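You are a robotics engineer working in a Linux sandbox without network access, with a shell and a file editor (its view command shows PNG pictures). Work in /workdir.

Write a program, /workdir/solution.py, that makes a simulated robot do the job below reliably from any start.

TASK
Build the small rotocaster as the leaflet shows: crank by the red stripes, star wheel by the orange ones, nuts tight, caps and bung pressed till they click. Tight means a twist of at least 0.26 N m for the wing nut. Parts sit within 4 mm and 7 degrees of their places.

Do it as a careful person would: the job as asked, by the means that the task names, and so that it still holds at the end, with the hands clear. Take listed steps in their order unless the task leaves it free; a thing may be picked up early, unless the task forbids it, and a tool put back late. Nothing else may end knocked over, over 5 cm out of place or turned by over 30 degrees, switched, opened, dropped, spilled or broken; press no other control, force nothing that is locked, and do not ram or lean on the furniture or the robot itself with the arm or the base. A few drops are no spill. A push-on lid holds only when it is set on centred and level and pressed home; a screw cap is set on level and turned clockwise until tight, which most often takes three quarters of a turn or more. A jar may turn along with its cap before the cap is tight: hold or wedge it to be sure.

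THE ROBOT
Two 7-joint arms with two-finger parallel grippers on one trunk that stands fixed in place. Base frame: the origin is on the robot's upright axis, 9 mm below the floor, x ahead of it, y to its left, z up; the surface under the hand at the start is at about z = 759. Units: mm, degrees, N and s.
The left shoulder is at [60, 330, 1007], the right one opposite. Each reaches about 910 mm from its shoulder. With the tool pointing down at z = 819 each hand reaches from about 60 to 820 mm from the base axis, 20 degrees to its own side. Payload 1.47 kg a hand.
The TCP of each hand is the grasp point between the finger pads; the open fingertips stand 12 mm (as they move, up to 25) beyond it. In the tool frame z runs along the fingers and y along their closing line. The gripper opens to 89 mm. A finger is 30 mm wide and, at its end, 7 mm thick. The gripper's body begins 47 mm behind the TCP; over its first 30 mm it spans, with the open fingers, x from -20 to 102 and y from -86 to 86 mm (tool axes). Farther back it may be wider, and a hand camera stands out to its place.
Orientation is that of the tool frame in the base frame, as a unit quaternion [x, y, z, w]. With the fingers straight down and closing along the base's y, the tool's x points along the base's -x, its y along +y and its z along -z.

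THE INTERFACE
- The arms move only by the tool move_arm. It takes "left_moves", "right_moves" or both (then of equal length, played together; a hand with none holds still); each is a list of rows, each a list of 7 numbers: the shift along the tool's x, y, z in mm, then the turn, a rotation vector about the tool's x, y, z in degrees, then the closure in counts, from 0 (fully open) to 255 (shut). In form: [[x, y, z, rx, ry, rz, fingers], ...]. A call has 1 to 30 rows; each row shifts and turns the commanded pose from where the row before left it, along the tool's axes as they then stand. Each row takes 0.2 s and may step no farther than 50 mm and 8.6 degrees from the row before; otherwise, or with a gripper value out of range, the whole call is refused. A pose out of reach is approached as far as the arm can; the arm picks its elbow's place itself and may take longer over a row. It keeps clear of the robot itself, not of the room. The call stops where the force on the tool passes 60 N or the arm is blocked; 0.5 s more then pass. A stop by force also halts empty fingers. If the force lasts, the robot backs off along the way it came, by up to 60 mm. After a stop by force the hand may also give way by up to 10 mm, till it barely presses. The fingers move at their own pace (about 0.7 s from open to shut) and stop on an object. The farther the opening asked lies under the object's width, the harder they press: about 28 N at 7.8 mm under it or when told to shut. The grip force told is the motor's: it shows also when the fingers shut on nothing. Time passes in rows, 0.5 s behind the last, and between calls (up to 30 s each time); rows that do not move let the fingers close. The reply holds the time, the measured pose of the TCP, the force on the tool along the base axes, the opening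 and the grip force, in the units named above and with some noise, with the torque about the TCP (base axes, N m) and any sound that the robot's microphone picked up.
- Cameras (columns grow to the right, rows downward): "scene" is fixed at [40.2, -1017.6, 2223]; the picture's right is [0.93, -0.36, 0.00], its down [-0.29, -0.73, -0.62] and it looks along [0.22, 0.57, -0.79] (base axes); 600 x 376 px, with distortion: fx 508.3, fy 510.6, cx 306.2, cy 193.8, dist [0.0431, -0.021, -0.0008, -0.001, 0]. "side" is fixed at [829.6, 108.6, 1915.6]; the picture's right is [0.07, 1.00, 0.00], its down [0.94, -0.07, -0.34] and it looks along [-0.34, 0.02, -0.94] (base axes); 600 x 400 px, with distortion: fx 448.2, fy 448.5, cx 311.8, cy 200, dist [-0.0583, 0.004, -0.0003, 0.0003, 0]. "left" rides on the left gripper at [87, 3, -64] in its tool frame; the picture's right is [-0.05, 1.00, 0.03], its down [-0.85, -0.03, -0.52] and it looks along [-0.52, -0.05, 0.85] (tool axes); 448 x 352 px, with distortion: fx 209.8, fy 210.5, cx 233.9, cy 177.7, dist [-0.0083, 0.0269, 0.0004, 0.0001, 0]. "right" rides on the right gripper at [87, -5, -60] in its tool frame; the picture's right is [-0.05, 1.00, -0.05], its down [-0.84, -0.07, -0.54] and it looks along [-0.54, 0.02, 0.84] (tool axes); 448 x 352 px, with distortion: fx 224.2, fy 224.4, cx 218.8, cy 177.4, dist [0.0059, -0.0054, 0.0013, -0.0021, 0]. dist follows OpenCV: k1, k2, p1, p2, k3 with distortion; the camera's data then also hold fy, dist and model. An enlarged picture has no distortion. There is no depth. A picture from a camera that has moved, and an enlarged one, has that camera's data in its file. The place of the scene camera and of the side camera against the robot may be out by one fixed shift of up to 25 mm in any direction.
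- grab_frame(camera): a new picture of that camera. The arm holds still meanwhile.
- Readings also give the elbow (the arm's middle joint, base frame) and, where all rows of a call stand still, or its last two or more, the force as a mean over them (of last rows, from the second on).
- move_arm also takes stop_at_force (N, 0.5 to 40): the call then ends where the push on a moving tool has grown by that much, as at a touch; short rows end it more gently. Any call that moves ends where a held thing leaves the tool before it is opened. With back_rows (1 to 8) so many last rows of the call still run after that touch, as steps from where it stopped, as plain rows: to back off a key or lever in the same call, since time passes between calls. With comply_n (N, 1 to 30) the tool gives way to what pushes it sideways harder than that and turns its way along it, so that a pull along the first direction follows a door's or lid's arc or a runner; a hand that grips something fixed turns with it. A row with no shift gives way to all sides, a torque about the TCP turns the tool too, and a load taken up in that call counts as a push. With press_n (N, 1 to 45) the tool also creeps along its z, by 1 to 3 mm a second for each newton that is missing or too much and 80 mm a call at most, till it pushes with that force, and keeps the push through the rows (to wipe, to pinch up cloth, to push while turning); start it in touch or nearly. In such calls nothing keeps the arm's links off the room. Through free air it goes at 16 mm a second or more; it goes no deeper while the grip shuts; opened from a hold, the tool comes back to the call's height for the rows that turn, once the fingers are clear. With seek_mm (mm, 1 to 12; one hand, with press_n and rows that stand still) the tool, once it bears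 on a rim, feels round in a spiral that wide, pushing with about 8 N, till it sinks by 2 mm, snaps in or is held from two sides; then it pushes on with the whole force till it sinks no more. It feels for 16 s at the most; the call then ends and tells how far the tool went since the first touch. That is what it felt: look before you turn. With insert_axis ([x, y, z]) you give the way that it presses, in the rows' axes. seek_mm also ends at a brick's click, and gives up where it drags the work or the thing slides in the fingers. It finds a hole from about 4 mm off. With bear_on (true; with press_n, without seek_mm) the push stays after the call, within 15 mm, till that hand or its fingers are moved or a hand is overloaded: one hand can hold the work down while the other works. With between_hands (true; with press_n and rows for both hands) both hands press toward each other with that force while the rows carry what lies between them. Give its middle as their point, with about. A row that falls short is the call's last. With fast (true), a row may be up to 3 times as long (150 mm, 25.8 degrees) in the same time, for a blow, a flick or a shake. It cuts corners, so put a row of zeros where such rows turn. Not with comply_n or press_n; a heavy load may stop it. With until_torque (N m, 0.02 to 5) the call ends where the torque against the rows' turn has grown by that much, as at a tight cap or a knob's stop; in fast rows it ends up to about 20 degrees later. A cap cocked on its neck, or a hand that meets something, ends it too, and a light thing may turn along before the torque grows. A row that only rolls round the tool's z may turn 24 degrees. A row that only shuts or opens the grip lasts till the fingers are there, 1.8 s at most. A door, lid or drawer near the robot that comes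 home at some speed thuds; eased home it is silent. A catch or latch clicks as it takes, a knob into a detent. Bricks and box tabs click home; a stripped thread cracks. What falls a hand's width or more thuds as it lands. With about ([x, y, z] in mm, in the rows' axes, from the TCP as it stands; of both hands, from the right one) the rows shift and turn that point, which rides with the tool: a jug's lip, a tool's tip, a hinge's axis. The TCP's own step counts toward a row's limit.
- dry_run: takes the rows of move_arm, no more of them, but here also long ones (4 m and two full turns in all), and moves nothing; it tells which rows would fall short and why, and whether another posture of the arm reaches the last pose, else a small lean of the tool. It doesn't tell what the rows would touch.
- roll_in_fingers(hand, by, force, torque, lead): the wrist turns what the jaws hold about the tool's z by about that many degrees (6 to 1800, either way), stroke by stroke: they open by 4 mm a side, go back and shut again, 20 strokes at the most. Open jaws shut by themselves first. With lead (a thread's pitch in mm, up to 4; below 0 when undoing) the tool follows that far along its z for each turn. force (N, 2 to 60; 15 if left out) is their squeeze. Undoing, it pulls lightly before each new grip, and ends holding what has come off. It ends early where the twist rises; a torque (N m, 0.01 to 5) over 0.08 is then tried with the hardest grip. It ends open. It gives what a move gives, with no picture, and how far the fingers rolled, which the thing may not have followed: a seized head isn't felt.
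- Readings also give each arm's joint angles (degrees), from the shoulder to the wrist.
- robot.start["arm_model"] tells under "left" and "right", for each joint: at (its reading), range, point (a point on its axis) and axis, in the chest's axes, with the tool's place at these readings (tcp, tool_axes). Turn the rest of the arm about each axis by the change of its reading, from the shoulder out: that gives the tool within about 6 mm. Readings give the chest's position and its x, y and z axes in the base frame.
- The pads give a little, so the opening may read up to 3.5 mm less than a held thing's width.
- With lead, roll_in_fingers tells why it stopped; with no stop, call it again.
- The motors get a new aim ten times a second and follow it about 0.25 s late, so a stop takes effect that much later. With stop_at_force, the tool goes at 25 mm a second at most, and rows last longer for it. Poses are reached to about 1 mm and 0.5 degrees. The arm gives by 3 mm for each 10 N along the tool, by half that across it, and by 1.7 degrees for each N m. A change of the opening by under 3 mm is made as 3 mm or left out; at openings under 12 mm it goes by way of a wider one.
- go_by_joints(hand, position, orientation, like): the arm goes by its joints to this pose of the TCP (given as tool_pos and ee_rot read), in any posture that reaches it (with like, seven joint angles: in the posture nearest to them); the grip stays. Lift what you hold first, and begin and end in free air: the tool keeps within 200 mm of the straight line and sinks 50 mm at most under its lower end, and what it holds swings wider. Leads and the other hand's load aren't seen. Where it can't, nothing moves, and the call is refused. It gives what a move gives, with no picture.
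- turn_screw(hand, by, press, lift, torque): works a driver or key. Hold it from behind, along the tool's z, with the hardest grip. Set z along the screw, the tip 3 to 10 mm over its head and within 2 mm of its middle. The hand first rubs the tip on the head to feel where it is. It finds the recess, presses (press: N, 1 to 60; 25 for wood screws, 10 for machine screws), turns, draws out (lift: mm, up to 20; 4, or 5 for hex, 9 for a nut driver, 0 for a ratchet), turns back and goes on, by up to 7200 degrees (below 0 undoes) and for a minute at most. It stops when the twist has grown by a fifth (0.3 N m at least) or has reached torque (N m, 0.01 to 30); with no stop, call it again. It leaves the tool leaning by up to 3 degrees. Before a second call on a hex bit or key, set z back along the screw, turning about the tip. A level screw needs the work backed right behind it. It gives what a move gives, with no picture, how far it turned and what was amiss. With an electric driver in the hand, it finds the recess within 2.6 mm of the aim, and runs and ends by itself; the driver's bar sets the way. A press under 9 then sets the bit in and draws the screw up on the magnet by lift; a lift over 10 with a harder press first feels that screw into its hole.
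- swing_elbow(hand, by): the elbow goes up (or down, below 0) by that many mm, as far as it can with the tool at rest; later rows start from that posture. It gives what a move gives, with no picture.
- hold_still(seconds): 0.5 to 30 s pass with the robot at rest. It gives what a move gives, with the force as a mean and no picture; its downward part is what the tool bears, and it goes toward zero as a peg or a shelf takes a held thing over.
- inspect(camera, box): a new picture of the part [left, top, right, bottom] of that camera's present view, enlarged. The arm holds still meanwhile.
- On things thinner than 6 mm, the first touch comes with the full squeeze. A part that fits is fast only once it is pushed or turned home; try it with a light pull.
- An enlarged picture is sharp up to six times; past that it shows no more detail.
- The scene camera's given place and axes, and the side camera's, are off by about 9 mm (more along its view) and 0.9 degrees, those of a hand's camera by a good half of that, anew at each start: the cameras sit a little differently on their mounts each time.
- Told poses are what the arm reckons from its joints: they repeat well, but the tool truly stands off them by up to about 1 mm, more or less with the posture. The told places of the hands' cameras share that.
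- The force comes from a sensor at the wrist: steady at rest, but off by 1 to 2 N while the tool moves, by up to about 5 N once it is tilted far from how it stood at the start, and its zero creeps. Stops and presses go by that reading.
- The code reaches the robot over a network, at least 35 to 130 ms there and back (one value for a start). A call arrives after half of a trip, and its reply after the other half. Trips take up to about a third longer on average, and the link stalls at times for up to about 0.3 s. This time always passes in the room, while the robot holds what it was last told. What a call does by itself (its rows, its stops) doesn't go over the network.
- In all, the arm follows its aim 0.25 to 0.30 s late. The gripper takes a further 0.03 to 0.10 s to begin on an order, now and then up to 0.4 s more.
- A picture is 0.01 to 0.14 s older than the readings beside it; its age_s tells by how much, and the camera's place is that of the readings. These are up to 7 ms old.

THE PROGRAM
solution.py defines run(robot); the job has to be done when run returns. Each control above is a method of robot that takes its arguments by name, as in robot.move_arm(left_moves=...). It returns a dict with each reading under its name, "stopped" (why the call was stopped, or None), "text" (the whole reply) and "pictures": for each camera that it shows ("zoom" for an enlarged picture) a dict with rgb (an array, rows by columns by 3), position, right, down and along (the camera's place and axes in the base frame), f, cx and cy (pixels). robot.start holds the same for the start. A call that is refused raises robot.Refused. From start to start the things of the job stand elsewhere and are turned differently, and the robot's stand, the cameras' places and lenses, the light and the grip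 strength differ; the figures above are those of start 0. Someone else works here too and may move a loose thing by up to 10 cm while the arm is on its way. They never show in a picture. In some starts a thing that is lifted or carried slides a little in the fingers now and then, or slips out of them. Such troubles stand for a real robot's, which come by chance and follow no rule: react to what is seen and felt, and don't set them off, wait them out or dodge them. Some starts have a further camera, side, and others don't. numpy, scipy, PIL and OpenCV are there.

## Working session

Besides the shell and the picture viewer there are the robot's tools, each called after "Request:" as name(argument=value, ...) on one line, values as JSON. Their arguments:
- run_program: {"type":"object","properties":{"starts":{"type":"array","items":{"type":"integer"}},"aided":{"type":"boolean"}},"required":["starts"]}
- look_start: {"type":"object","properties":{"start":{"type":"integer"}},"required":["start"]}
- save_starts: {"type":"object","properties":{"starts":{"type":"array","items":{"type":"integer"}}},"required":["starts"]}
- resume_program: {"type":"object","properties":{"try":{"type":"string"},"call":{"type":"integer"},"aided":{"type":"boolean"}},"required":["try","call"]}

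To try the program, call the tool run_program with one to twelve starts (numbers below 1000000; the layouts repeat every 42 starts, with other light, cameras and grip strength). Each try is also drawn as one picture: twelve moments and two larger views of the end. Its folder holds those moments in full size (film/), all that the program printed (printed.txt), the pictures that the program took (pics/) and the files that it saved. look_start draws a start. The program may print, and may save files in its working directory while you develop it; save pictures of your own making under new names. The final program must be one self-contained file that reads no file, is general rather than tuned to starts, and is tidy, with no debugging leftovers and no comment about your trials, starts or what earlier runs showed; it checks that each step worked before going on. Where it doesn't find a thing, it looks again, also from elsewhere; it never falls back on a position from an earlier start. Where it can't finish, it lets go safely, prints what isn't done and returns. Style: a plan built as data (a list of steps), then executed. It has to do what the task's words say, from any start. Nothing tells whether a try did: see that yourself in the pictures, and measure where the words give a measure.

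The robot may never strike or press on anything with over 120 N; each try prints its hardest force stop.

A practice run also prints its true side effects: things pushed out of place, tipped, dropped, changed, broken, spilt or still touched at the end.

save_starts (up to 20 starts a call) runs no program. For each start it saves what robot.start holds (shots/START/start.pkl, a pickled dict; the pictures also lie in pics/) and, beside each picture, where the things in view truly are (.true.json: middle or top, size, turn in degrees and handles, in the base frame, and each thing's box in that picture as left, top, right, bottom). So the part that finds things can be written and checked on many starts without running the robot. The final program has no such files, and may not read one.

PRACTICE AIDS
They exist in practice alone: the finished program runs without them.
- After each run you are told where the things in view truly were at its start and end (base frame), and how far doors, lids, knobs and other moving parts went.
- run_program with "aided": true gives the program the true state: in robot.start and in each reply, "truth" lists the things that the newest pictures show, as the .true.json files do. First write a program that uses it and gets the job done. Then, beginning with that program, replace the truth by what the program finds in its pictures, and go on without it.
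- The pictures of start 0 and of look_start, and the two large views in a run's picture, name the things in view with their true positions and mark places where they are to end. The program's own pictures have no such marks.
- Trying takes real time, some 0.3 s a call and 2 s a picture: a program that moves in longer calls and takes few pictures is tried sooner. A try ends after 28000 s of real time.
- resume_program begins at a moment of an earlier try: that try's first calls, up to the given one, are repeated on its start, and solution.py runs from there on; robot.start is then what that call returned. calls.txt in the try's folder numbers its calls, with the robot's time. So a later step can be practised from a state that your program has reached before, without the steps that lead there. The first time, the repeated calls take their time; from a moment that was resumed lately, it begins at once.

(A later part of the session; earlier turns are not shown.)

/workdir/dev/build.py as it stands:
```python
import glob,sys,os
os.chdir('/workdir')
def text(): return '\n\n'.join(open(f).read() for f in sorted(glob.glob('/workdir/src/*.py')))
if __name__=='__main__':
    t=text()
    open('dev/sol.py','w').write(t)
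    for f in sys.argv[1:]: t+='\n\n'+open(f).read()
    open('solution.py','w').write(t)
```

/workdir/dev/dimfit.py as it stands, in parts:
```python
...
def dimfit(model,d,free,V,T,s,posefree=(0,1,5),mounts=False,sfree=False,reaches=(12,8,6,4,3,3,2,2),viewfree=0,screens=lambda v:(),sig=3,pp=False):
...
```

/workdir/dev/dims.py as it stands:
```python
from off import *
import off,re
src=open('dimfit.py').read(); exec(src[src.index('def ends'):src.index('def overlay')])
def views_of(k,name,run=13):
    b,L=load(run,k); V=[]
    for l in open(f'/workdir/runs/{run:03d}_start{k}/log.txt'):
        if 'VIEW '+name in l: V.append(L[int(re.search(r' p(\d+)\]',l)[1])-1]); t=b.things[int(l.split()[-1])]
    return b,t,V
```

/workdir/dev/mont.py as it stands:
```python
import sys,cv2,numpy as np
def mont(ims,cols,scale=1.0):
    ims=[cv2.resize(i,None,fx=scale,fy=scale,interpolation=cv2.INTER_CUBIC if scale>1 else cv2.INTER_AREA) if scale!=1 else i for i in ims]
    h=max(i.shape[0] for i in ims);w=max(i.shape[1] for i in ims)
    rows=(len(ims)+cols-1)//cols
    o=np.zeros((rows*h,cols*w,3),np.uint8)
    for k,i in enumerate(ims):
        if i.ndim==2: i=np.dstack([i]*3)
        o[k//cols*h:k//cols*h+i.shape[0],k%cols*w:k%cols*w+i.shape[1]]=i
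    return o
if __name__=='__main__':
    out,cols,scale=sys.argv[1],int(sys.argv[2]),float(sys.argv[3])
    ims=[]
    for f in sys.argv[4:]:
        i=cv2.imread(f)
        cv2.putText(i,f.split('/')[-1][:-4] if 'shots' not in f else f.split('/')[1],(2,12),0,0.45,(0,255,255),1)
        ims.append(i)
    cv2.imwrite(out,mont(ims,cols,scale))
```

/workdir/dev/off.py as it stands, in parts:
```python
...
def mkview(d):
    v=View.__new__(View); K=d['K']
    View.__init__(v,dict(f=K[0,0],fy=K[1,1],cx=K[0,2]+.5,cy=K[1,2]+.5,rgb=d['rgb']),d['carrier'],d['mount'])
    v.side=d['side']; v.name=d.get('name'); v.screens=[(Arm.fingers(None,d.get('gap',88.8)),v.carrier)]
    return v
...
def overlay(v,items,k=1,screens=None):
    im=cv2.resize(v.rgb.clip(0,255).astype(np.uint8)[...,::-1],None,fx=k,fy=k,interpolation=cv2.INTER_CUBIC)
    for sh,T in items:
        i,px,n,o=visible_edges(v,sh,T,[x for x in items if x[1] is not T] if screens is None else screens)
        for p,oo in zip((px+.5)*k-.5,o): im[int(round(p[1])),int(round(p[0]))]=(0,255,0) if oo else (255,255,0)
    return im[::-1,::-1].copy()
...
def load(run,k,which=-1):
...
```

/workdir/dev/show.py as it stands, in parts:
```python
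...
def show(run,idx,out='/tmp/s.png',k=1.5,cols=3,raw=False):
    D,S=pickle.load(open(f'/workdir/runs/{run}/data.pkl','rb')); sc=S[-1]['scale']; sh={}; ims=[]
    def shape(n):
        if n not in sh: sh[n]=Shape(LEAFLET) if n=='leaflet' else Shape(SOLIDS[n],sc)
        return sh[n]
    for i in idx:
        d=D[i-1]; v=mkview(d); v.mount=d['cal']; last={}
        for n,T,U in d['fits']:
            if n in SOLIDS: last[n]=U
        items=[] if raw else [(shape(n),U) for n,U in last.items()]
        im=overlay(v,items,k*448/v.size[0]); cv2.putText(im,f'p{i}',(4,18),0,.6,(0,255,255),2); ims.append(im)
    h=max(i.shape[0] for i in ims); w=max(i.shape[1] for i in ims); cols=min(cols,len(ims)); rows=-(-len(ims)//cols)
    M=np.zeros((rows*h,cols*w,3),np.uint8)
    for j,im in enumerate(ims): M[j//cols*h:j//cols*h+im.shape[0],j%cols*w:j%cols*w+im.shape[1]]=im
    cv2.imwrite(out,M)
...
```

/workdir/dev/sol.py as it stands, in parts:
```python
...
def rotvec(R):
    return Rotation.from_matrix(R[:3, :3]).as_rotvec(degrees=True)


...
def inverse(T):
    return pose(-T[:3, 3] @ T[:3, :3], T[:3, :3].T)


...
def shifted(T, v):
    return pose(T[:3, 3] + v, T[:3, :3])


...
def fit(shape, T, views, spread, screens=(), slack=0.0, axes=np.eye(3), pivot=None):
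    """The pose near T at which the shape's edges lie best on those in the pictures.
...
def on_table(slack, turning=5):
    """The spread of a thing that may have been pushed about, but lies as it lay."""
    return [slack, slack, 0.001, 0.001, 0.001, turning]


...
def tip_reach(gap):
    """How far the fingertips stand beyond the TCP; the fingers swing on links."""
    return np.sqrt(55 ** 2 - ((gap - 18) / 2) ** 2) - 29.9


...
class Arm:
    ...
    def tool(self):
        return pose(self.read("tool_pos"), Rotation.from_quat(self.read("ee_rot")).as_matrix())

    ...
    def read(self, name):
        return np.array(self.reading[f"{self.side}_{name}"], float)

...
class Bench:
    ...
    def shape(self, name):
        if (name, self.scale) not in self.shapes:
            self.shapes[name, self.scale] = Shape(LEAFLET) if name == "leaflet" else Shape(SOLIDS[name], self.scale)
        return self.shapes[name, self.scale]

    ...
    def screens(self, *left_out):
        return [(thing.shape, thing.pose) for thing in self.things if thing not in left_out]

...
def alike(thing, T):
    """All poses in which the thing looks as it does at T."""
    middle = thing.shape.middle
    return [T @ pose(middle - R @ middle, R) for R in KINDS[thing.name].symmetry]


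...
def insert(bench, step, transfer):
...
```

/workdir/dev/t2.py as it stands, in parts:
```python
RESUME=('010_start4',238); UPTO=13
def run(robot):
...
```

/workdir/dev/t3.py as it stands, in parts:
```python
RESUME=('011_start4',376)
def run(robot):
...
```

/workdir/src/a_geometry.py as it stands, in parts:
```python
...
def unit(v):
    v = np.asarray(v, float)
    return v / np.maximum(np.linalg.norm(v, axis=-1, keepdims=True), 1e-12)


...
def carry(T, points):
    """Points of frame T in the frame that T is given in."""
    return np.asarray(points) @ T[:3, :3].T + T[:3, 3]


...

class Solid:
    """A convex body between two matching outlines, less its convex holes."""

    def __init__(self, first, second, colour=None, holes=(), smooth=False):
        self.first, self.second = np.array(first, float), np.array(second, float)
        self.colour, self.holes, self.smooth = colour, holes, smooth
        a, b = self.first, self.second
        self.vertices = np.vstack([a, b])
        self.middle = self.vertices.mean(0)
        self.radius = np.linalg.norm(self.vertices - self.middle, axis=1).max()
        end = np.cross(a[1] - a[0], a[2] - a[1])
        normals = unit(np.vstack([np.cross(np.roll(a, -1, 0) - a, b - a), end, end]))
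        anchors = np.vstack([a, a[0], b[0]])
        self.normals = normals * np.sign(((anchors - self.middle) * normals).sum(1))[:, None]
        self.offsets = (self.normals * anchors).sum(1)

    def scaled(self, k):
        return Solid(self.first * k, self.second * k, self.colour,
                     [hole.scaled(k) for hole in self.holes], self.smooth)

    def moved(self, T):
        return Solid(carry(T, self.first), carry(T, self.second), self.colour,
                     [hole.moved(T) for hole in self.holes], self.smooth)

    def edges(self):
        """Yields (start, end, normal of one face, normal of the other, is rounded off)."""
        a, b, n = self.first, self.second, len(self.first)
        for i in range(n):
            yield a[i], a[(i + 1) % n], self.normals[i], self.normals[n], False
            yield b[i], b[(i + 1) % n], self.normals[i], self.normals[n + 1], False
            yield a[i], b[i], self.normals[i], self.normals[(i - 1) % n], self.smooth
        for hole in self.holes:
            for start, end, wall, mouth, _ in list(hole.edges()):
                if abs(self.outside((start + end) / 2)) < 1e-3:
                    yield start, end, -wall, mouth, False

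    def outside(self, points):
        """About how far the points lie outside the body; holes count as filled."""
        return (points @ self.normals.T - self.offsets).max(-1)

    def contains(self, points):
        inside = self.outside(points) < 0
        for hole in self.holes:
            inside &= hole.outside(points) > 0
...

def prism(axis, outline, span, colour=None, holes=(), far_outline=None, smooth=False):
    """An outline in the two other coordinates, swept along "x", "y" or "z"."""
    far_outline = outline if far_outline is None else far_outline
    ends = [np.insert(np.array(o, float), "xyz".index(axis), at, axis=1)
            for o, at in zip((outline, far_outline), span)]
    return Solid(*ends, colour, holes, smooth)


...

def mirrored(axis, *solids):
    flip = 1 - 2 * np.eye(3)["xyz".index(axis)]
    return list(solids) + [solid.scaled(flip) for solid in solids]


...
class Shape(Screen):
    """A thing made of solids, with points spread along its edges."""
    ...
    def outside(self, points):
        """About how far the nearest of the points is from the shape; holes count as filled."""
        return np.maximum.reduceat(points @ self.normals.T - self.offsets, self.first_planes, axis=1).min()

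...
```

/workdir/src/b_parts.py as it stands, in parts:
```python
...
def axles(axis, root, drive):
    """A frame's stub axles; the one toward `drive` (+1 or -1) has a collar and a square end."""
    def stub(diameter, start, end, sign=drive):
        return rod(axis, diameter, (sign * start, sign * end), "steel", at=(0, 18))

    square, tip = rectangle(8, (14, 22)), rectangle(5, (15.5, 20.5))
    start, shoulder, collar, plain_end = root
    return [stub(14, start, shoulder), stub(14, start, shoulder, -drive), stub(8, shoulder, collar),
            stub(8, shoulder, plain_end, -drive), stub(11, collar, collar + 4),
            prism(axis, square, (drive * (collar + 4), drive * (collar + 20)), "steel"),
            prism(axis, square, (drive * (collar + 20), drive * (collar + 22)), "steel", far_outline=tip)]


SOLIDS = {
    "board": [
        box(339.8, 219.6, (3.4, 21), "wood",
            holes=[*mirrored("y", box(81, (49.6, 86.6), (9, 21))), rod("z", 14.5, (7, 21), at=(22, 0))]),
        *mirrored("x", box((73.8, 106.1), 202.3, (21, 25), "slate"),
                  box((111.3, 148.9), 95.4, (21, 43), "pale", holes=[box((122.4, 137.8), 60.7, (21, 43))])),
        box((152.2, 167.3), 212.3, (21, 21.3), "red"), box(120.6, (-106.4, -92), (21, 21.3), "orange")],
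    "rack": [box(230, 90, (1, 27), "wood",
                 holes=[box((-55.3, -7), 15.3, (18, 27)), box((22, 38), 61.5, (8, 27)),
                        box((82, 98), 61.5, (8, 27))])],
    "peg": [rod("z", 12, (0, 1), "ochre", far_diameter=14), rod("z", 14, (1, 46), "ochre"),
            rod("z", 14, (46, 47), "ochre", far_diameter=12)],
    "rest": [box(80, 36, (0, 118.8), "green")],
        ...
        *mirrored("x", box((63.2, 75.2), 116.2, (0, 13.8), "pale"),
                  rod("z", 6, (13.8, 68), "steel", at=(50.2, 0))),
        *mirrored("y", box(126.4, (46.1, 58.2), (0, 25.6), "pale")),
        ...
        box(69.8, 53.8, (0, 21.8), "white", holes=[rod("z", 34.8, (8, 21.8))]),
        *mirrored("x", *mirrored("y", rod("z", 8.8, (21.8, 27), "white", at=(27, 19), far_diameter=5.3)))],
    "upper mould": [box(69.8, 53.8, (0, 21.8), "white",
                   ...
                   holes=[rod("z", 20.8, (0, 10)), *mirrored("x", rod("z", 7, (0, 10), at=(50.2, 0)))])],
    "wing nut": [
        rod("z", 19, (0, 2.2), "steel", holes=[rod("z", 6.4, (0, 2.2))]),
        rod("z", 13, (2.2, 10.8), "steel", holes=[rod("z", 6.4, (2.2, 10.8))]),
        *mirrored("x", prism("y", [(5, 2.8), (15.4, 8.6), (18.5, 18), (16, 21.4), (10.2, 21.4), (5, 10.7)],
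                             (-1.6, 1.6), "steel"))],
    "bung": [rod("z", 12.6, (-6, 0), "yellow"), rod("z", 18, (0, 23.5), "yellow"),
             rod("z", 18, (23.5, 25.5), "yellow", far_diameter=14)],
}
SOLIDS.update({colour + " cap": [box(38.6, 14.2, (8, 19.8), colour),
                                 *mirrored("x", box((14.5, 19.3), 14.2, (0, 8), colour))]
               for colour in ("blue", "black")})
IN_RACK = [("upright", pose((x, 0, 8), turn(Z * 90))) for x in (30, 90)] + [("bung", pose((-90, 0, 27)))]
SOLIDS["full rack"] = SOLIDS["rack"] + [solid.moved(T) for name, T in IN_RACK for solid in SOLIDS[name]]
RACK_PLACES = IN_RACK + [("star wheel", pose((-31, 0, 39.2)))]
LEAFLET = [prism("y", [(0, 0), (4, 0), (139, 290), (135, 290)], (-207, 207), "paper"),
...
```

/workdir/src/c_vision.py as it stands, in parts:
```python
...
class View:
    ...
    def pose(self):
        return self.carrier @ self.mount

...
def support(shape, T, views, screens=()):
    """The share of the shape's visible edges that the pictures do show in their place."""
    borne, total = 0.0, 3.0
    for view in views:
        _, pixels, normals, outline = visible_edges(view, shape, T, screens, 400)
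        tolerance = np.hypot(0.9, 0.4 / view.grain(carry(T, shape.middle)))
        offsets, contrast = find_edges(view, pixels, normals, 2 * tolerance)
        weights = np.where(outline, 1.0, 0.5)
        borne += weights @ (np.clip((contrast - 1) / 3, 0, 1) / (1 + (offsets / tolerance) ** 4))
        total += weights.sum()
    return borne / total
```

View /tmp/s.png

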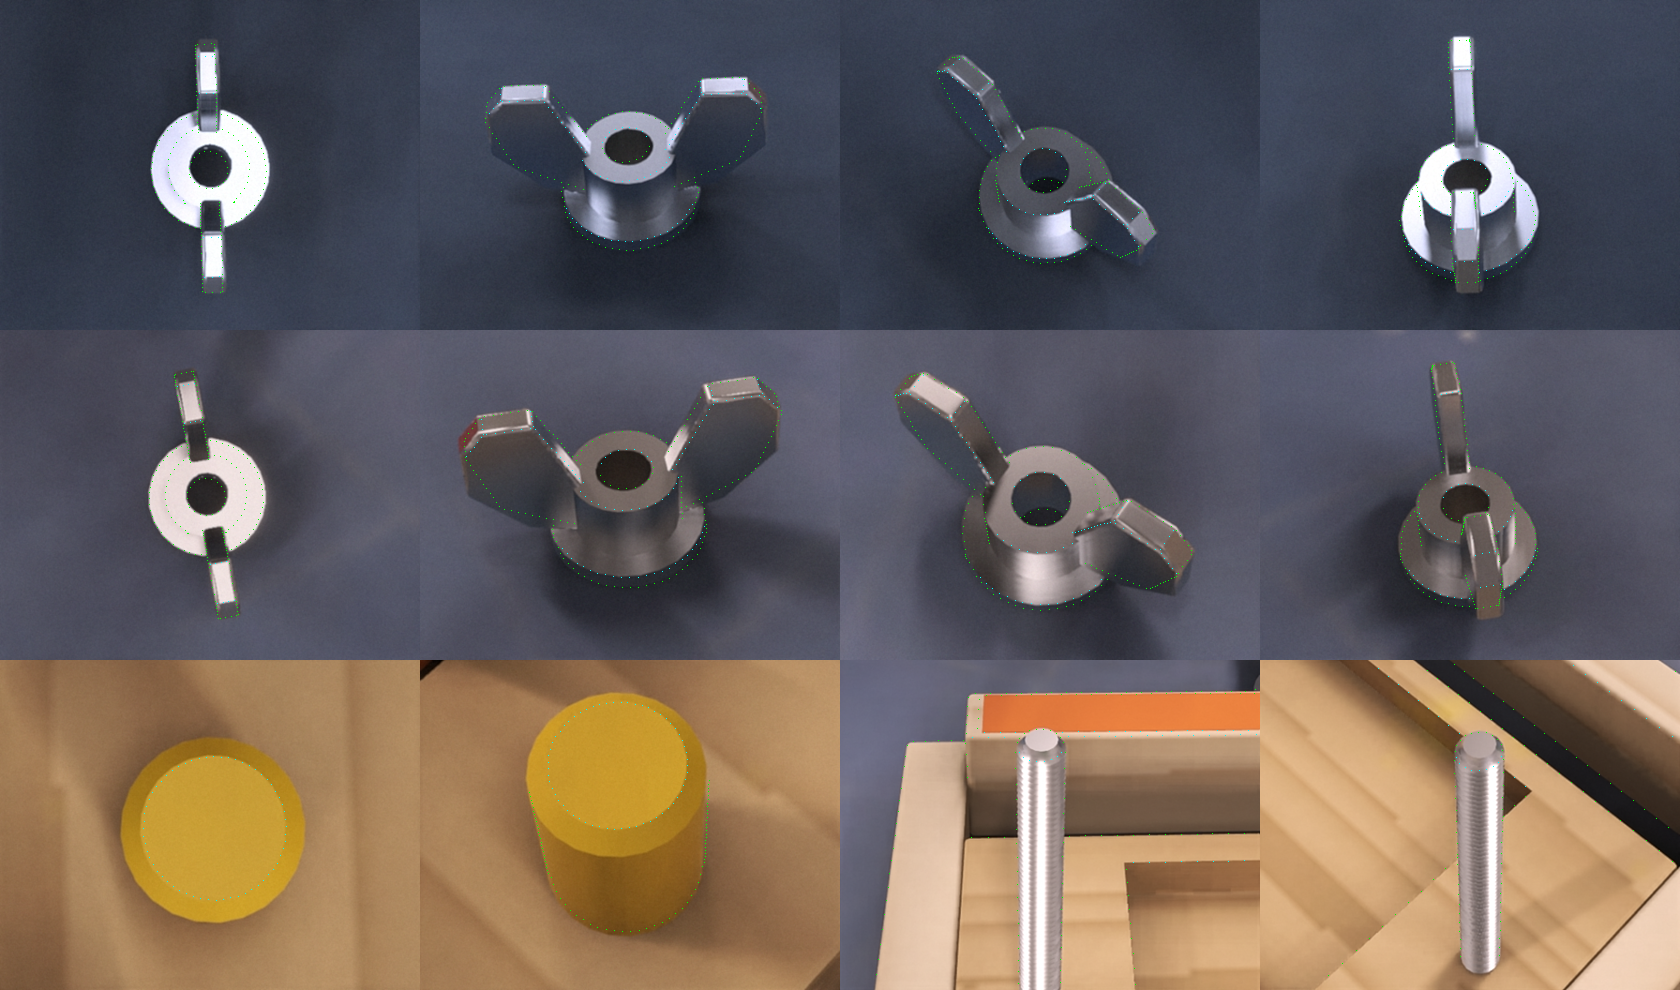

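```bash
cd /workdir && python3 - <<'EOF'
p='/workdir/src/a_geometry.py'; s=open(p).read()
a=s.index("class Solid:"); b=s.index("    def outside(self, points):\n        \"\"\"About how far the points lie")
s=s[:a]+'''class Solid:
    """A convex body through two or more matching outlines, less its convex holes."""

    def __init__(self, outlines, colour=None, holes=(), smooth=False):
        self.outlines, self.colour, self.holes, self.smooth = np.array(outlines, float), colour, holes, smooth
        self.vertices = self.outlines.reshape(-1, 3)
        self.middle = self.vertices.mean(0)
        self.radius = np.linalg.norm(self.vertices - self.middle, axis=1).max()
        a, b = self.outlines[:-1], self.outlines[1:]
        end = np.cross(a[0, 1] - a[0, 0], a[0, 2] - a[0, 1])
        normals = unit(np.vstack([end, *np.cross(np.roll(a, -1, 1) - a, b - a), end]))
        anchors = np.vstack([a[0, 0], *a, b[-1, 0]])
        self.normals = normals * np.sign(((anchors - self.middle) * normals).sum(1))[:, None]
        self.offsets = (self.normals * anchors).sum(1)

    def scaled(self, k):
        return Solid(self.outlines * k, self.colour, [hole.scaled(k) for hole in self.holes], self.smooth)

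    def moved(self, T):
        return Solid(carry(T, self.outlines), self.colour, [hole.moved(T) for hole in self.holes], self.smooth)

    def edges(self):
        """Yields (start, end, normal of one face, normal of the other, is rounded off)."""
        n = self.outlines.shape[1]
        faces = [[self.normals[0]] * n, *self.normals[1:-1].reshape(-1, n, 3), [self.normals[-1]] * n]
        for (k, outline), i in itertools.product(enumerate(self.outlines), range(n)):
            yield outline[i], outline[(i + 1) % n], faces[k][i], faces[k + 1][i], False
            if k:
                yield self.outlines[k - 1, i], outline[i], faces[k][i], faces[k][i - 1], self.smooth
        for hole in self.holes:
            for start, end, one, other, _ in list(hole.edges()):
                if abs(self.outside((start + end) / 2)) < 1e-3:
                    mouth, wall = sorted((one, other), key=lambda side: -self.outside((start + end + side) / 2))
                    yield start, end, -wall, mouth, False

'''+s[b:]
a=s.index("def prism("); b=s.index("def mirrored(")
s=s[:a]+'''def loft(axis, sections, colour=None, holes=(), smooth=False):
    """A solid along "x", "y" or "z"; sections maps places on that axis to outlines across it."""
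    return Solid([np.insert(np.array(outline, float), "xyz".index(axis), at, axis=1)
                  for at, outline in sections.items()], colour, holes, smooth)


def prism(axis, outline, span, colour=None, holes=()):
    return loft(axis, dict.fromkeys(span, outline), colour, holes)


def rectangle(u, v):
    u, v = [(-w / 2, w / 2) if np.isscalar(w) else w for w in (u, v)]
    return [(u[0], v[0]), (u[1], v[0]), (u[1], v[1]), (u[0], v[1])]


def box(x, y, z, colour=None, holes=()):
    """Each extent is a (from, to) pair or a size centred on zero."""
    return prism("z", rectangle(x, y), (-z / 2, z / 2) if np.isscalar(z) else z, colour, holes)


def lathed(axis, diameters, colour=None, at=(0, 0), holes=()):
    """A round solid; diameters maps places on its axis to its diameter there."""
    a = np.linspace(0, 2 * np.pi, 20, endpoint=False)
    circle = np.c_[np.cos(a), np.sin(a)] * 0.503
    return loft(axis, {place: circle * size + at for place, size in diameters.items()}, colour, holes, True)


def rod(axis, diameter, span, colour=None, at=(0, 0), holes=()):
    return lathed(axis, dict.fromkeys(span, diameter), colour, at, holes)


'''+s[b:]
open(p,'w').write(s)
p='/workdir/src/b_parts.py'; s=open(p).read()
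s=s.replace('''            prism(axis, square, (drive * (collar + 4), drive * (collar + 20)), "steel"),
            prism(axis, square, (drive * (collar + 20), drive * (collar + 22)), "steel", far_outline=tip)]''','''            loft(axis, {drive * (collar + 4): square, drive * (collar + 20): square, drive * (collar + 22): tip},
                 "steel")]''')
s=s.replace('''[rod("z", 12, (0, 1), "ochre", far_diameter=14), rod("z", 14, (1, 46), "ochre"),
            rod("z", 14, (46, 47), "ochre", far_diameter=12)]''','''[lathed("z", {0: 12, 1: 14, 46: 14, 47: 12}, "ochre")]''')
s=s.replace('''rod("z", 8.8, (21.8, 27), "white", at=(27, 19), far_diameter=5.3)''','''lathed("z", {21.8: 8.8, 27: 5.3}, "white", at=(27, 19))''')
s=s.replace('''rod("z", 18, (0, 23.5), "yellow"),
             rod("z", 18, (23.5, 25.5), "yellow", far_diameter=14)]''','''lathed("z", {0: 18, 23.5: 18, 25.5: 14}, "yellow")]''')
s=s.replace('''rod("z", 6, (13.8, 68), "steel", at=(50.2, 0))''','''lathed("z", {13.8: 6, 67.5: 6, 69: 4}, "steel", at=(50.2, 0))''')
open(p,'w').write(s)
EOF
grep -n "far_" src/*.py; python3 dev/build.py && cd dev && python3 - <<'EOF'
from dims import *
def nut(d): return [rod("z", d.fd, (0, d.fh), "steel", holes=[rod("z", d.hole, (0, d.fh))]),
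        rod("z", d.hd, (d.fh, d.hh), "steel", holes=[rod("z", d.hole, (d.fh, d.hh))]),
        *mirrored("x", prism("y", [(d.x0, d.z0), (d.x1,d.z1),(d.x2, d.z2), (d.x3, d.z3), (d.x4, d.zt), (d.x5, d.zt), (d.x0, d.z6)],(-d.t, d.t), "steel"))]
d0=dict(fd=19,fh=2.2,hole=6.4,hd=13,hh=10.8,x0=5,z0=2.8,x1=13,z1=6,x2=18.2,z2=11,x3=18.6,z3=18,x4=16,zt=21.4,x5=10.2,z6=10.7,t=1.6)
def bung(d): return [lathed('z',{0:d.d,d.h1:d.d,d.h:d.dt},'yellow')]
ims=[]
for k in (0,1,5):
    b,t,V=views_of(k,'wing nut'); T=fit(t.shape,t.pose,V,on_table(2),slack=4)
    d,T,s=dimfit(nut,d0,list(d0),V,T,b.scale,viewfree=.4,sig=1,reaches=(6,5,4,3,3,2,2)); sh=Shape(nut(NS(**d)),s)
    ims+=[overlay(v,[(sh,T)],560/v.size[0]) for v in (V[1],)]
    b,t,V=views_of(k,'bung'); T=fit(t.shape,t.pose,V,on_table(2),b.screens(t),slack=4)
    d,T,s=dimfit(bung,dict(d=18,h1=24,h=26.3,dt=14),'d h1 h dt',V,T,b.scale,posefree=(0,1,2),viewfree=.4); print((T[2,3]-b.table)/s)
for k,i in ((0,39),(1,50),(5,50)):
    b,L=load(13,k); v=L[i]; v.screens=[]; g=v.gap/2; tip=tip_reach(v.gap)
    sh=Shape(mirrored('y',box(31.8,(g+2,g+7),(tip-41,tip)),box(30,(g,g+2),(tip-40,tip-1))))
    v.rgb=255*(v.rgb/255)**.5; ims.append(overlay(v,[(sh,v.carrier)],560/v.size[0]))
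cv2.imwrite('/tmp/s.png',mont(ims,3))
EOF
```

```text
Traceback (most recent call last):
  File "<stdin>", line 10, in <module>
  File "<string>", line 24, in dimfit
  File "<string>", line 23, in res
AttributeError: 'View' object has no attribute 'hand'
```

View /tmp/s.png

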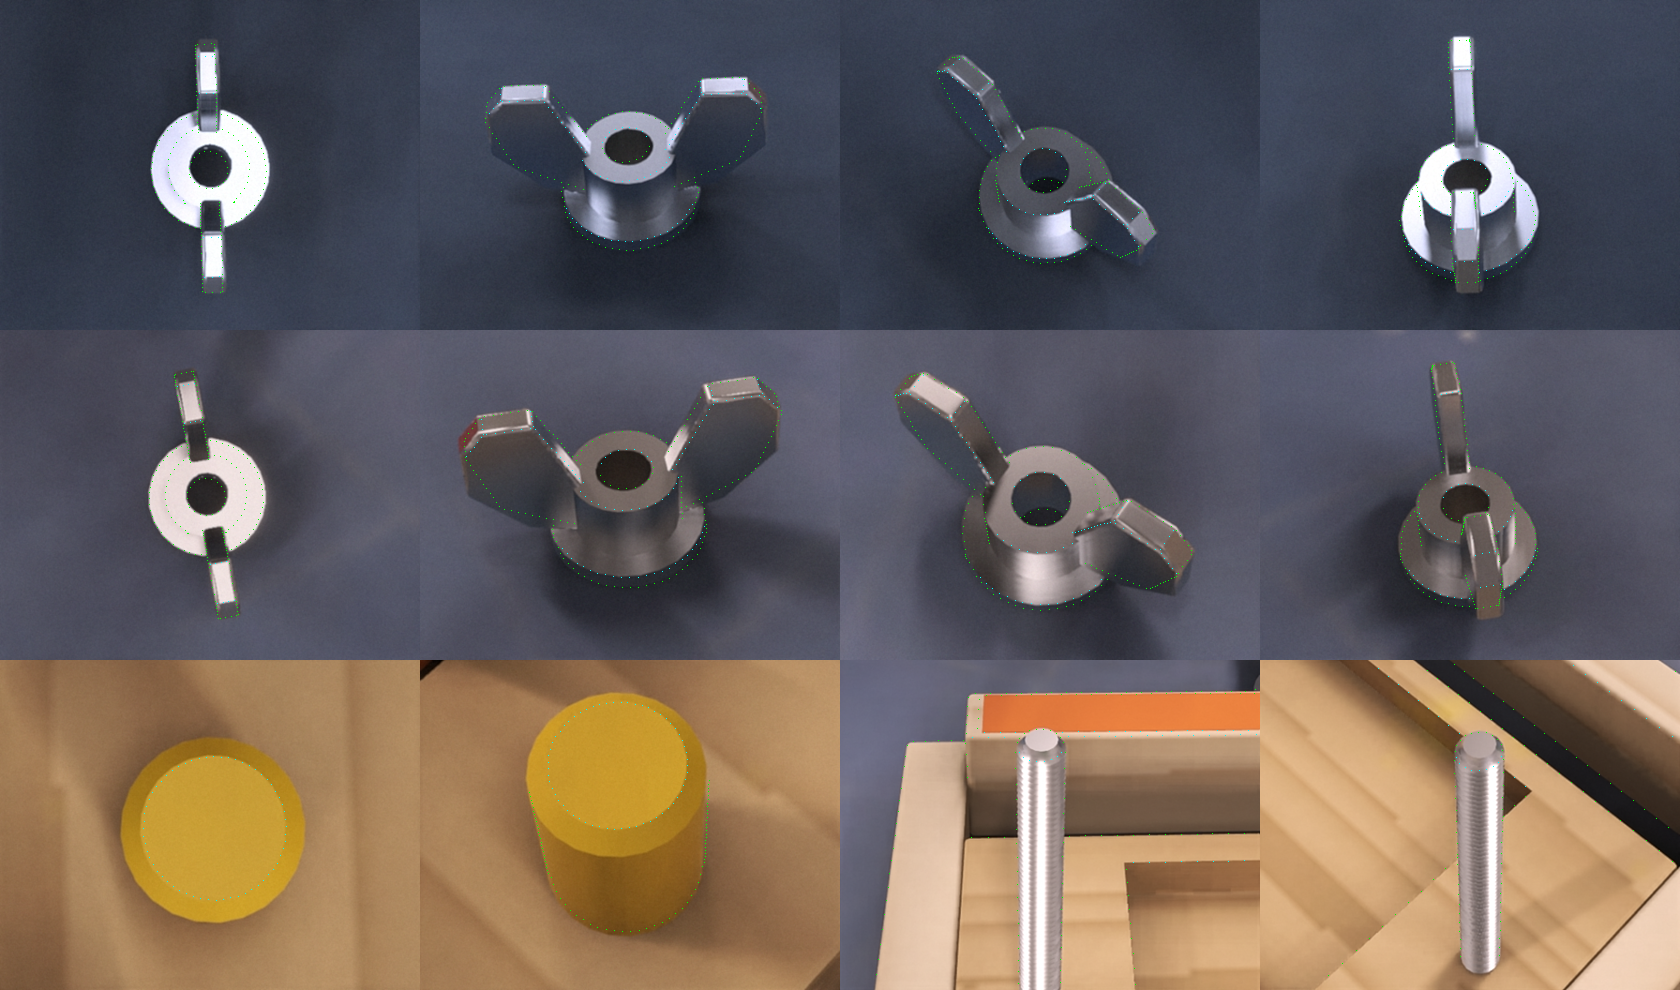

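```bash
cd /workdir/dev && sed -i "s/v.side=d\['side'\];/v.hand=v.side=d['side'];/" off.py && rm /tmp/s.png && python3 - <<'EOF'
from dims import *
def nut(d): return [rod("z", d.fd, (0, d.fh), "steel", holes=[rod("z", d.hole, (0, d.fh))]),
        rod("z", d.hd, (d.fh, d.hh), "steel", holes=[rod("z", d.hole, (d.fh, d.hh))]),
        *mirrored("x", prism("y", [(d.x0, d.z0), (d.x1,d.z1),(d.x2, d.z2), (d.x3, d.z3), (d.x4, d.zt), (d.x5, d.zt), (d.x0, d.z6)],(-d.t, d.t), "steel"))]
d0=dict(fd=19,fh=2.2,hole=6.4,hd=13,hh=10.8,x0=5,z0=2.8,x1=13,z1=6,x2=18.2,z2=11,x3=18.6,z3=18,x4=16,zt=21.4,x5=10.2,z6=10.7,t=1.6)
def bung(d): return [lathed('z',{0:d.d,d.h1:d.d,d.h:d.dt},'yellow')]
ims=[]
for k in (0,1,5):
    b,t,V=views_of(k,'wing nut'); T=fit(t.shape,t.pose,V,on_table(2),slack=4)
    d,T,s=dimfit(nut,d0,list(d0),V,T,b.scale,viewfree=.4,sig=1,reaches=(6,5,4,3,3,2,2)); sh=Shape(nut(NS(**d)),s)
    ims+=[overlay(v,[(sh,T)],500/v.size[0]) for v in (V[1],)]
    b,t,V=views_of(k,'bung'); T=fit(t.shape,t.pose,V,on_table(2),b.screens(t),slack=4)
    d,T,s=dimfit(bung,dict(d=18,h1=24,h=26.3,dt=14),'d h1 h dt',V,T,b.scale,posefree=(0,1,2),viewfree=.4); print((T[2,3]-b.table)/s)
for k,i in ((0,39),(1,50),(5,50)):
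    b,L=load(13,k); v=L[i]; v.screens=[]; g=v.gap/2; tip=tip_reach(v.gap)
    sh=Shape(mirrored('y',box(31.8,(g+2,g+7),(tip-41,tip)),box(30,(g,g+2),(tip-40,tip-1))))
    v.rgb=255*(v.rgb/255)**.5; ims.append(overlay(v,[(sh,v.carrier)],500/v.size[0]))
cv2.imwrite('/tmp/s.png',mont(ims,3))
EOF
```

```text
med res 0.33 n 1209 s 0.9311 T [ 570.51 -263.99  759.12] [ -0.    -0.   106.72]
fd=19.06, fh=2.03, hole=6.66, hd=13.07, hh=10.06, x0=5.28, z0=1.41, x1=13.25, z1=5.12, x2=18.23, z2=10.47, x3=18.55, z3=18.05, x4=16.06, zt=21.14, x5=10.53, z6=10.33, t=1.18
view offs rms [0.21 0.22 0.07] 0.3103033067321128
med res 0.17 n 467 s 0.9311 T [ 696.7  -348.49  783.36] [ 0.    0.   82.47]
d=17.94, h1=24.13, h=26.22, dt=14.00
view offs rms [0.14 0.12 0.03] 0.20762272126956172
26.036109665033074
med res 0.4 n 1449 s 1.0739 T [ 499.94 -287.02  756.93] [ -0.     0.   156.73]
fd=19.08, fh=2.78, hole=6.66, hd=13.08, hh=10.83, x0=5.25?, z0=2.90, x1=11.99, z1=5.03, x2=18.33, z2=11.89, x3=18.33, z3=17.94, x4=16.11, zt=21.29, x5=10.10, z6=10.58?, t=1.59
view offs rms [0.13 0.17 0.04] 0.332172560550975
med res 0.22 n 506 s 1.0739 T [ 719.06 -412.01  785.74] [-0.    0.   79.61]
d=17.92, h1=24.24, h=26.32, dt=13.98
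view offs rms [0.14 0.1  0.02] 0.17026728369424746
26.81899800195094
med res 0.32 n 936 s 0.9657 T [ 601.37 -222.15  753.13] [-0.    0.   67.18]
fd=19.08, fh=2.06, hole=6.69, hd=13.07, hh=10.10, x0=5.55, z0=2.14, x1=12.41, z1=4.55, x2=18.36, z2=11.11, x3=18.17, z3=17.53, x4=16.07, zt=21.04, x5=10.29, z6=10.70, t=1.54
view offs rms [0.09 0.25 0.03] 0.3848611661947453
med res 0.18 n 479 s 0.9657 T [ 712.24 -373.31  778.08] [ 0.   -0.   94.92]
d=18.03, h1=24.17, h=26.23, dt=14.04
view offs rms [0.11 0.05 0.09] 0.180581381990397
25.84256252847417
```

View /tmp/s.png

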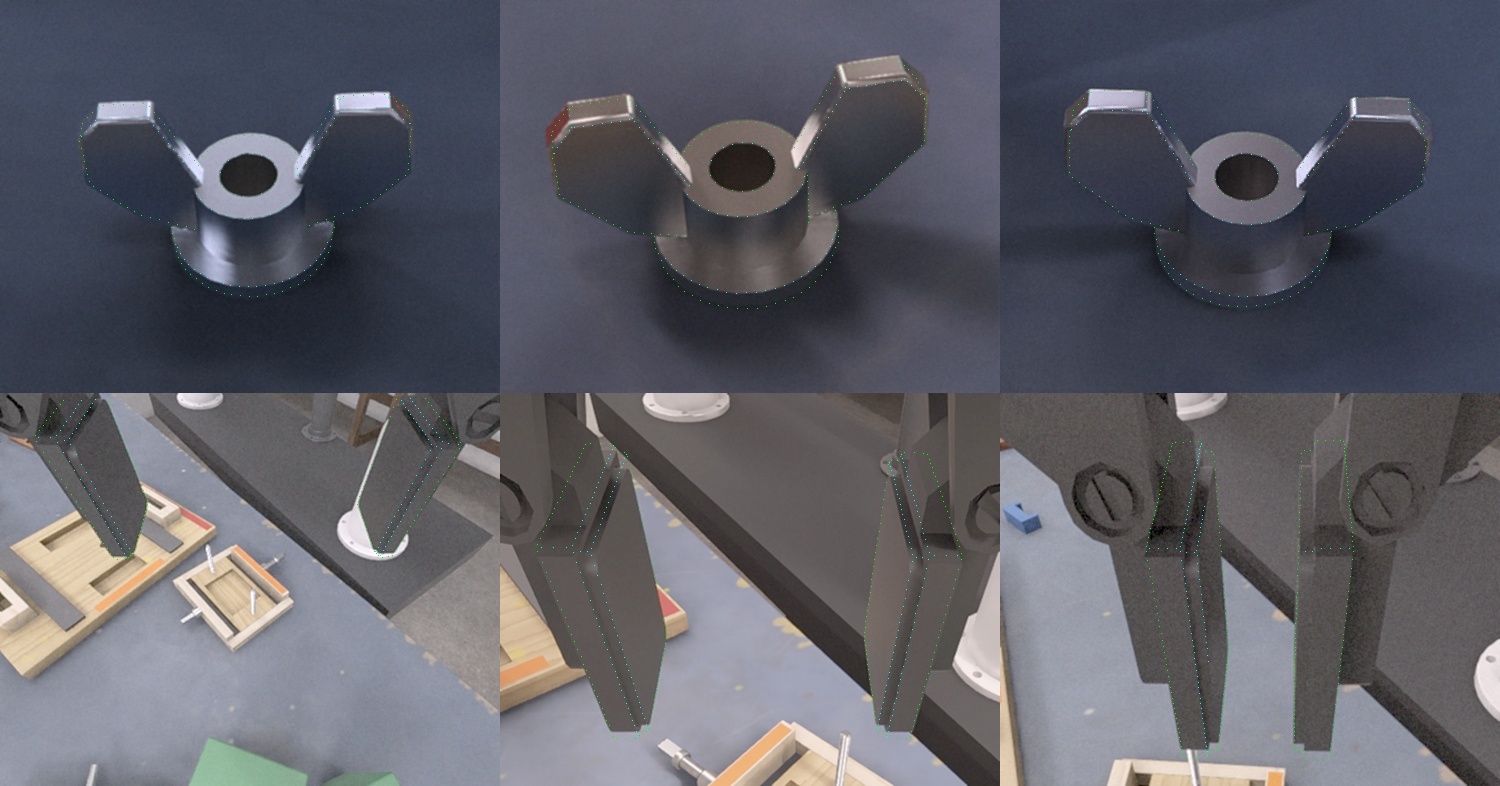

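```bash
cd /workdir && python3 - <<'EOF'
def sub(p,*pairs):
    p='/workdir/src/'+p; s=open(p).read()
    for a,b in zip(pairs[::2],pairs[1::2]):
        if isinstance(a,tuple): i=s.index(a[0]); j=s.index(a[1],i) if a[1] else len(s); s=s[:i]+b+s[j:]
        else: assert a in s,a; s=s.replace(a,b)
    open(p,'w').write(s)
open('/workdir/dev/ed.py','w').write('''def sub(p,*pairs):
    p='/workdir/src/'+p; s=open(p).read()
    for a,b in zip(pairs[::2],pairs[1::2]):
        if isinstance(a,tuple): i=s.index(a[0]); j=s.index(a[1],i) if a[1] else len(s); s=s[:i]+b+s[j:]
        else: assert a in s,a; s=s.replace(a,b)
    open(p,'w').write(s)
''')
sub('b_parts.py',('    "wing nut": [','}\nSOLIDS.update'),'''    "wing nut": [
        rod("z", 19, (0, 2), "steel", holes=[rod("z", 6.7, (0, 2))]),
        rod("z", 13, (2, 10), "steel", holes=[rod("z", 6.7, (2, 10))]),
        *mirrored("x", prism("y", [(5.3, 2), (12.3, 4.4), (18.3, 11), (18.4, 17.6), (16.1, 21), (10.3, 21), (5.3, 10)],
                             (-1.6, 1.6), "steel"))],
    "bung": [rod("z", 12.6, (-6, 0), "yellow"), lathed("z", {0: 18, 24.1: 18, 26.2: 14}, "yellow")],
''',
('    "rack": [','    "peg"'),'''    "rack": [box(230, 90, (0, 26), "wood",
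                 holes=[box((-55.3, -7), 15.3, (18, 26)), box((22, 38), 61.5, (8, 26)), box((82, 98), 61.5, (8, 26))])],
''','pose((-90, 0, 27))','pose((-90, 0, 26))','(-31, 0, 39.2)','(-31, 0, 39.7)')
sub('c_vision.py','''        weights = np.where(outline, 1.0, 0.5)
''','''        crowding = ((normals @ normals.T) ** 4).mean(1) if len(pixels) else 1
        weights = np.where(outline, 0.5, 0.25) / np.maximum(crowding, 0.12)
''','''"""The share of the shape's visible edges that the pictures do show in their place."""''','''"""The share of the shape's visible edges that the pictures do show; all directions count alike."""''')
EOF
python3 dev/build.py; cd dev; cat > tmp.py <<'EOF'
from off import *
def getview(run,i):
    D,S=pickle.load(open(f'/workdir/runs/{run}/data.pkl','rb')); d=D[i-1]; v=mkview(d); v.mount=d['cal']; return v,d,S[-1]['scale']
for run,idx in (('010_start1',(36,41,46,51,56,61)),('010_start4',(26,41,46,56)),('011_start4',(2,8,14,19)),('012_start4',(2,7,12,17,22))):
  for i in idx:
    v,d,s=getview(run,i); n,T0,_=d['fits'][0]; sh=Shape(SOLIDS[n],s); tool=v.carrier; R=tool[:3,:3]; pads=carry(tool,Z*(tip_reach(d['gap'])-6)); o=[]; t=time.time()
    def rep(T): return (round(support(sh,T,[v]),2),*((carry(T@inverse(T0),pads)-pads)@R).round(1),round((rotvec(T@inverse(T0))@R)[1],1))
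    h0=rep(fit(sh,T0,[v],[.8,.5,.3,.2,.3,.2],(),2,R,pads))
    for dz in (0,5,10,15,20,25,30):
        o.append(rep(fit(sh,shifted(T0,R[:,2]*dz),[v],[2.5,.5,3,.2,5,.2],(),7,R,pads)))
    print(n[:8],np.array(h0),np.array(sorted(o)[-1]),np.array(sorted(o)[-2]),round(time.time()-t,1))
EOF
python3 tmp.py
```

```text
peg [ 0.93  0.8   0.2  -0.4   0.  ] [ 0.94  1.7   0.2  -1.2  -0.6 ] [ 0.94  1.6   0.2  -1.2  -0.5 ] 0.1
rest [ 0.77 -0.1   0.2  -0.4  -0.3 ] [ 0.91 -0.7   0.3  -1.2   0.7 ] [ 0.8 -0.   0.2 -0.7 -0.5] 0.1
rest [ 0.62 -0.3   0.3   0.6  -0.4 ] [ 0.89 -0.9   0.2   2.9   0.6 ] [ 0.83 -0.5   0.3   3.2  -0.3 ] 0.1
upright [ 0.77 -1.1   0.2   0.1   0.1 ] [ 0.77  1.4  -0.1  -0.5   2.6 ] [ 0.77  1.3  -0.1  -0.4   2.7 ] 0.1
upright [ 0.6 -1.5  0.6 -0.1 -0.1] [ 0.77 -9.5   0.2   8.9   2.8 ] [  0.72 -10.2    0.4   29.8    1.5 ] 0.1
outer fr [ 0.74  1.4  -0.1  -0.   -0.7 ] [ 0.83 -0.4   0.4   1.7  -2.7 ] [ 0.82 -0.3   0.4   1.6  -2.7 ] 0.1
peg [ 0.91  1.4   0.4  -0.3   0.3 ] [ 0.93  2.9   0.6  -1.6  -0.1 ] [ 0.93  2.8   0.6  -1.5  -0.1 ] 0.1
upright [0.84 0.3  0.7  0.1  0.3 ] [ 0.86 -0.1   0.6   0.3   0.6 ] [ 0.74  1.6   0.7  13.2   0.9 ] 0.1
upright [ 0.85 -0.3   0.4   0.1   0.5 ] [ 0.85 -0.5   0.4   0.2   0.6 ] [ 0.68 -1.2  -0.8  12.5   2.1 ] 0.1
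inner fr [ 0.77 -0.2   0.   -0.1   0.2 ] [ 0.73 -0.3   0.   -0.1   0.3 ] [ 0.73 -0.3   0.   -0.2   0.3 ] 0.2
blue cap [ 0.96  0.3   0.3  -0.1   0.1 ] [ 0.96  0.4   0.3  -0.2   0.4 ] [ 0.96  0.4   0.3  -0.2   0.4 ] 0.1
black ca [ 0.8  1.1  0.8 -0.5 -0. ] [ 0.85  0.    0.3   1.3  -3.9 ] [ 0.84 -0.2   0.2   1.5  -4.1 ] 0.1
crank [ 0.67  0.4   0.2  -0.2  -0.3 ] [ 0.68 -0.5   0.2   0.1   0.1 ] [ 0.67 -1.    1.2  -0.5  -3.8 ] 0.1
star whe [ 0.82 -0.5   0.3   0.2  -0.2 ] [ 0.82 -0.9   0.3   0.5  -0.3 ] [ 0.82 -0.9   0.3   0.5  -0.3 ] 0.2
lower mo [0.61 0.6  0.4  0.2  0.3 ] [ 0.89 -0.7   0.4   1.4   3.6 ] [ 0.89 -0.7   0.4   1.4   3.5 ] 0.2
upper mo [ 0.94 -0.4  -0.2   0.5  -0.1 ] [ 0.92 -0.5  -0.2   0.7  -0.2 ] [ 0.92 -0.5  -0.2   0.7  -0.2 ] 0.1
batten [ 0.89  0.    0.    0.4  -0.1 ] [ 0.89 -0.1   0.    0.8  -0.4 ] [ 0.89 -0.1   0.    0.8  -0.4 ] 0.1
wing nut [ 0.78  0.    0.1  -0.1   0.2 ] [ 0.86  0.8   0.1  -0.9   0.5 ] [ 0.81  0.9   0.1  -1.1   0.4 ] 0.1
bung [ 0.83  0.7   0.3  -0.6   0.3 ] [ 0.87  2.1   0.5  -2.   -0.1 ] [ 0.87  2.    0.5  -1.9  -0.  ] 0.1
```

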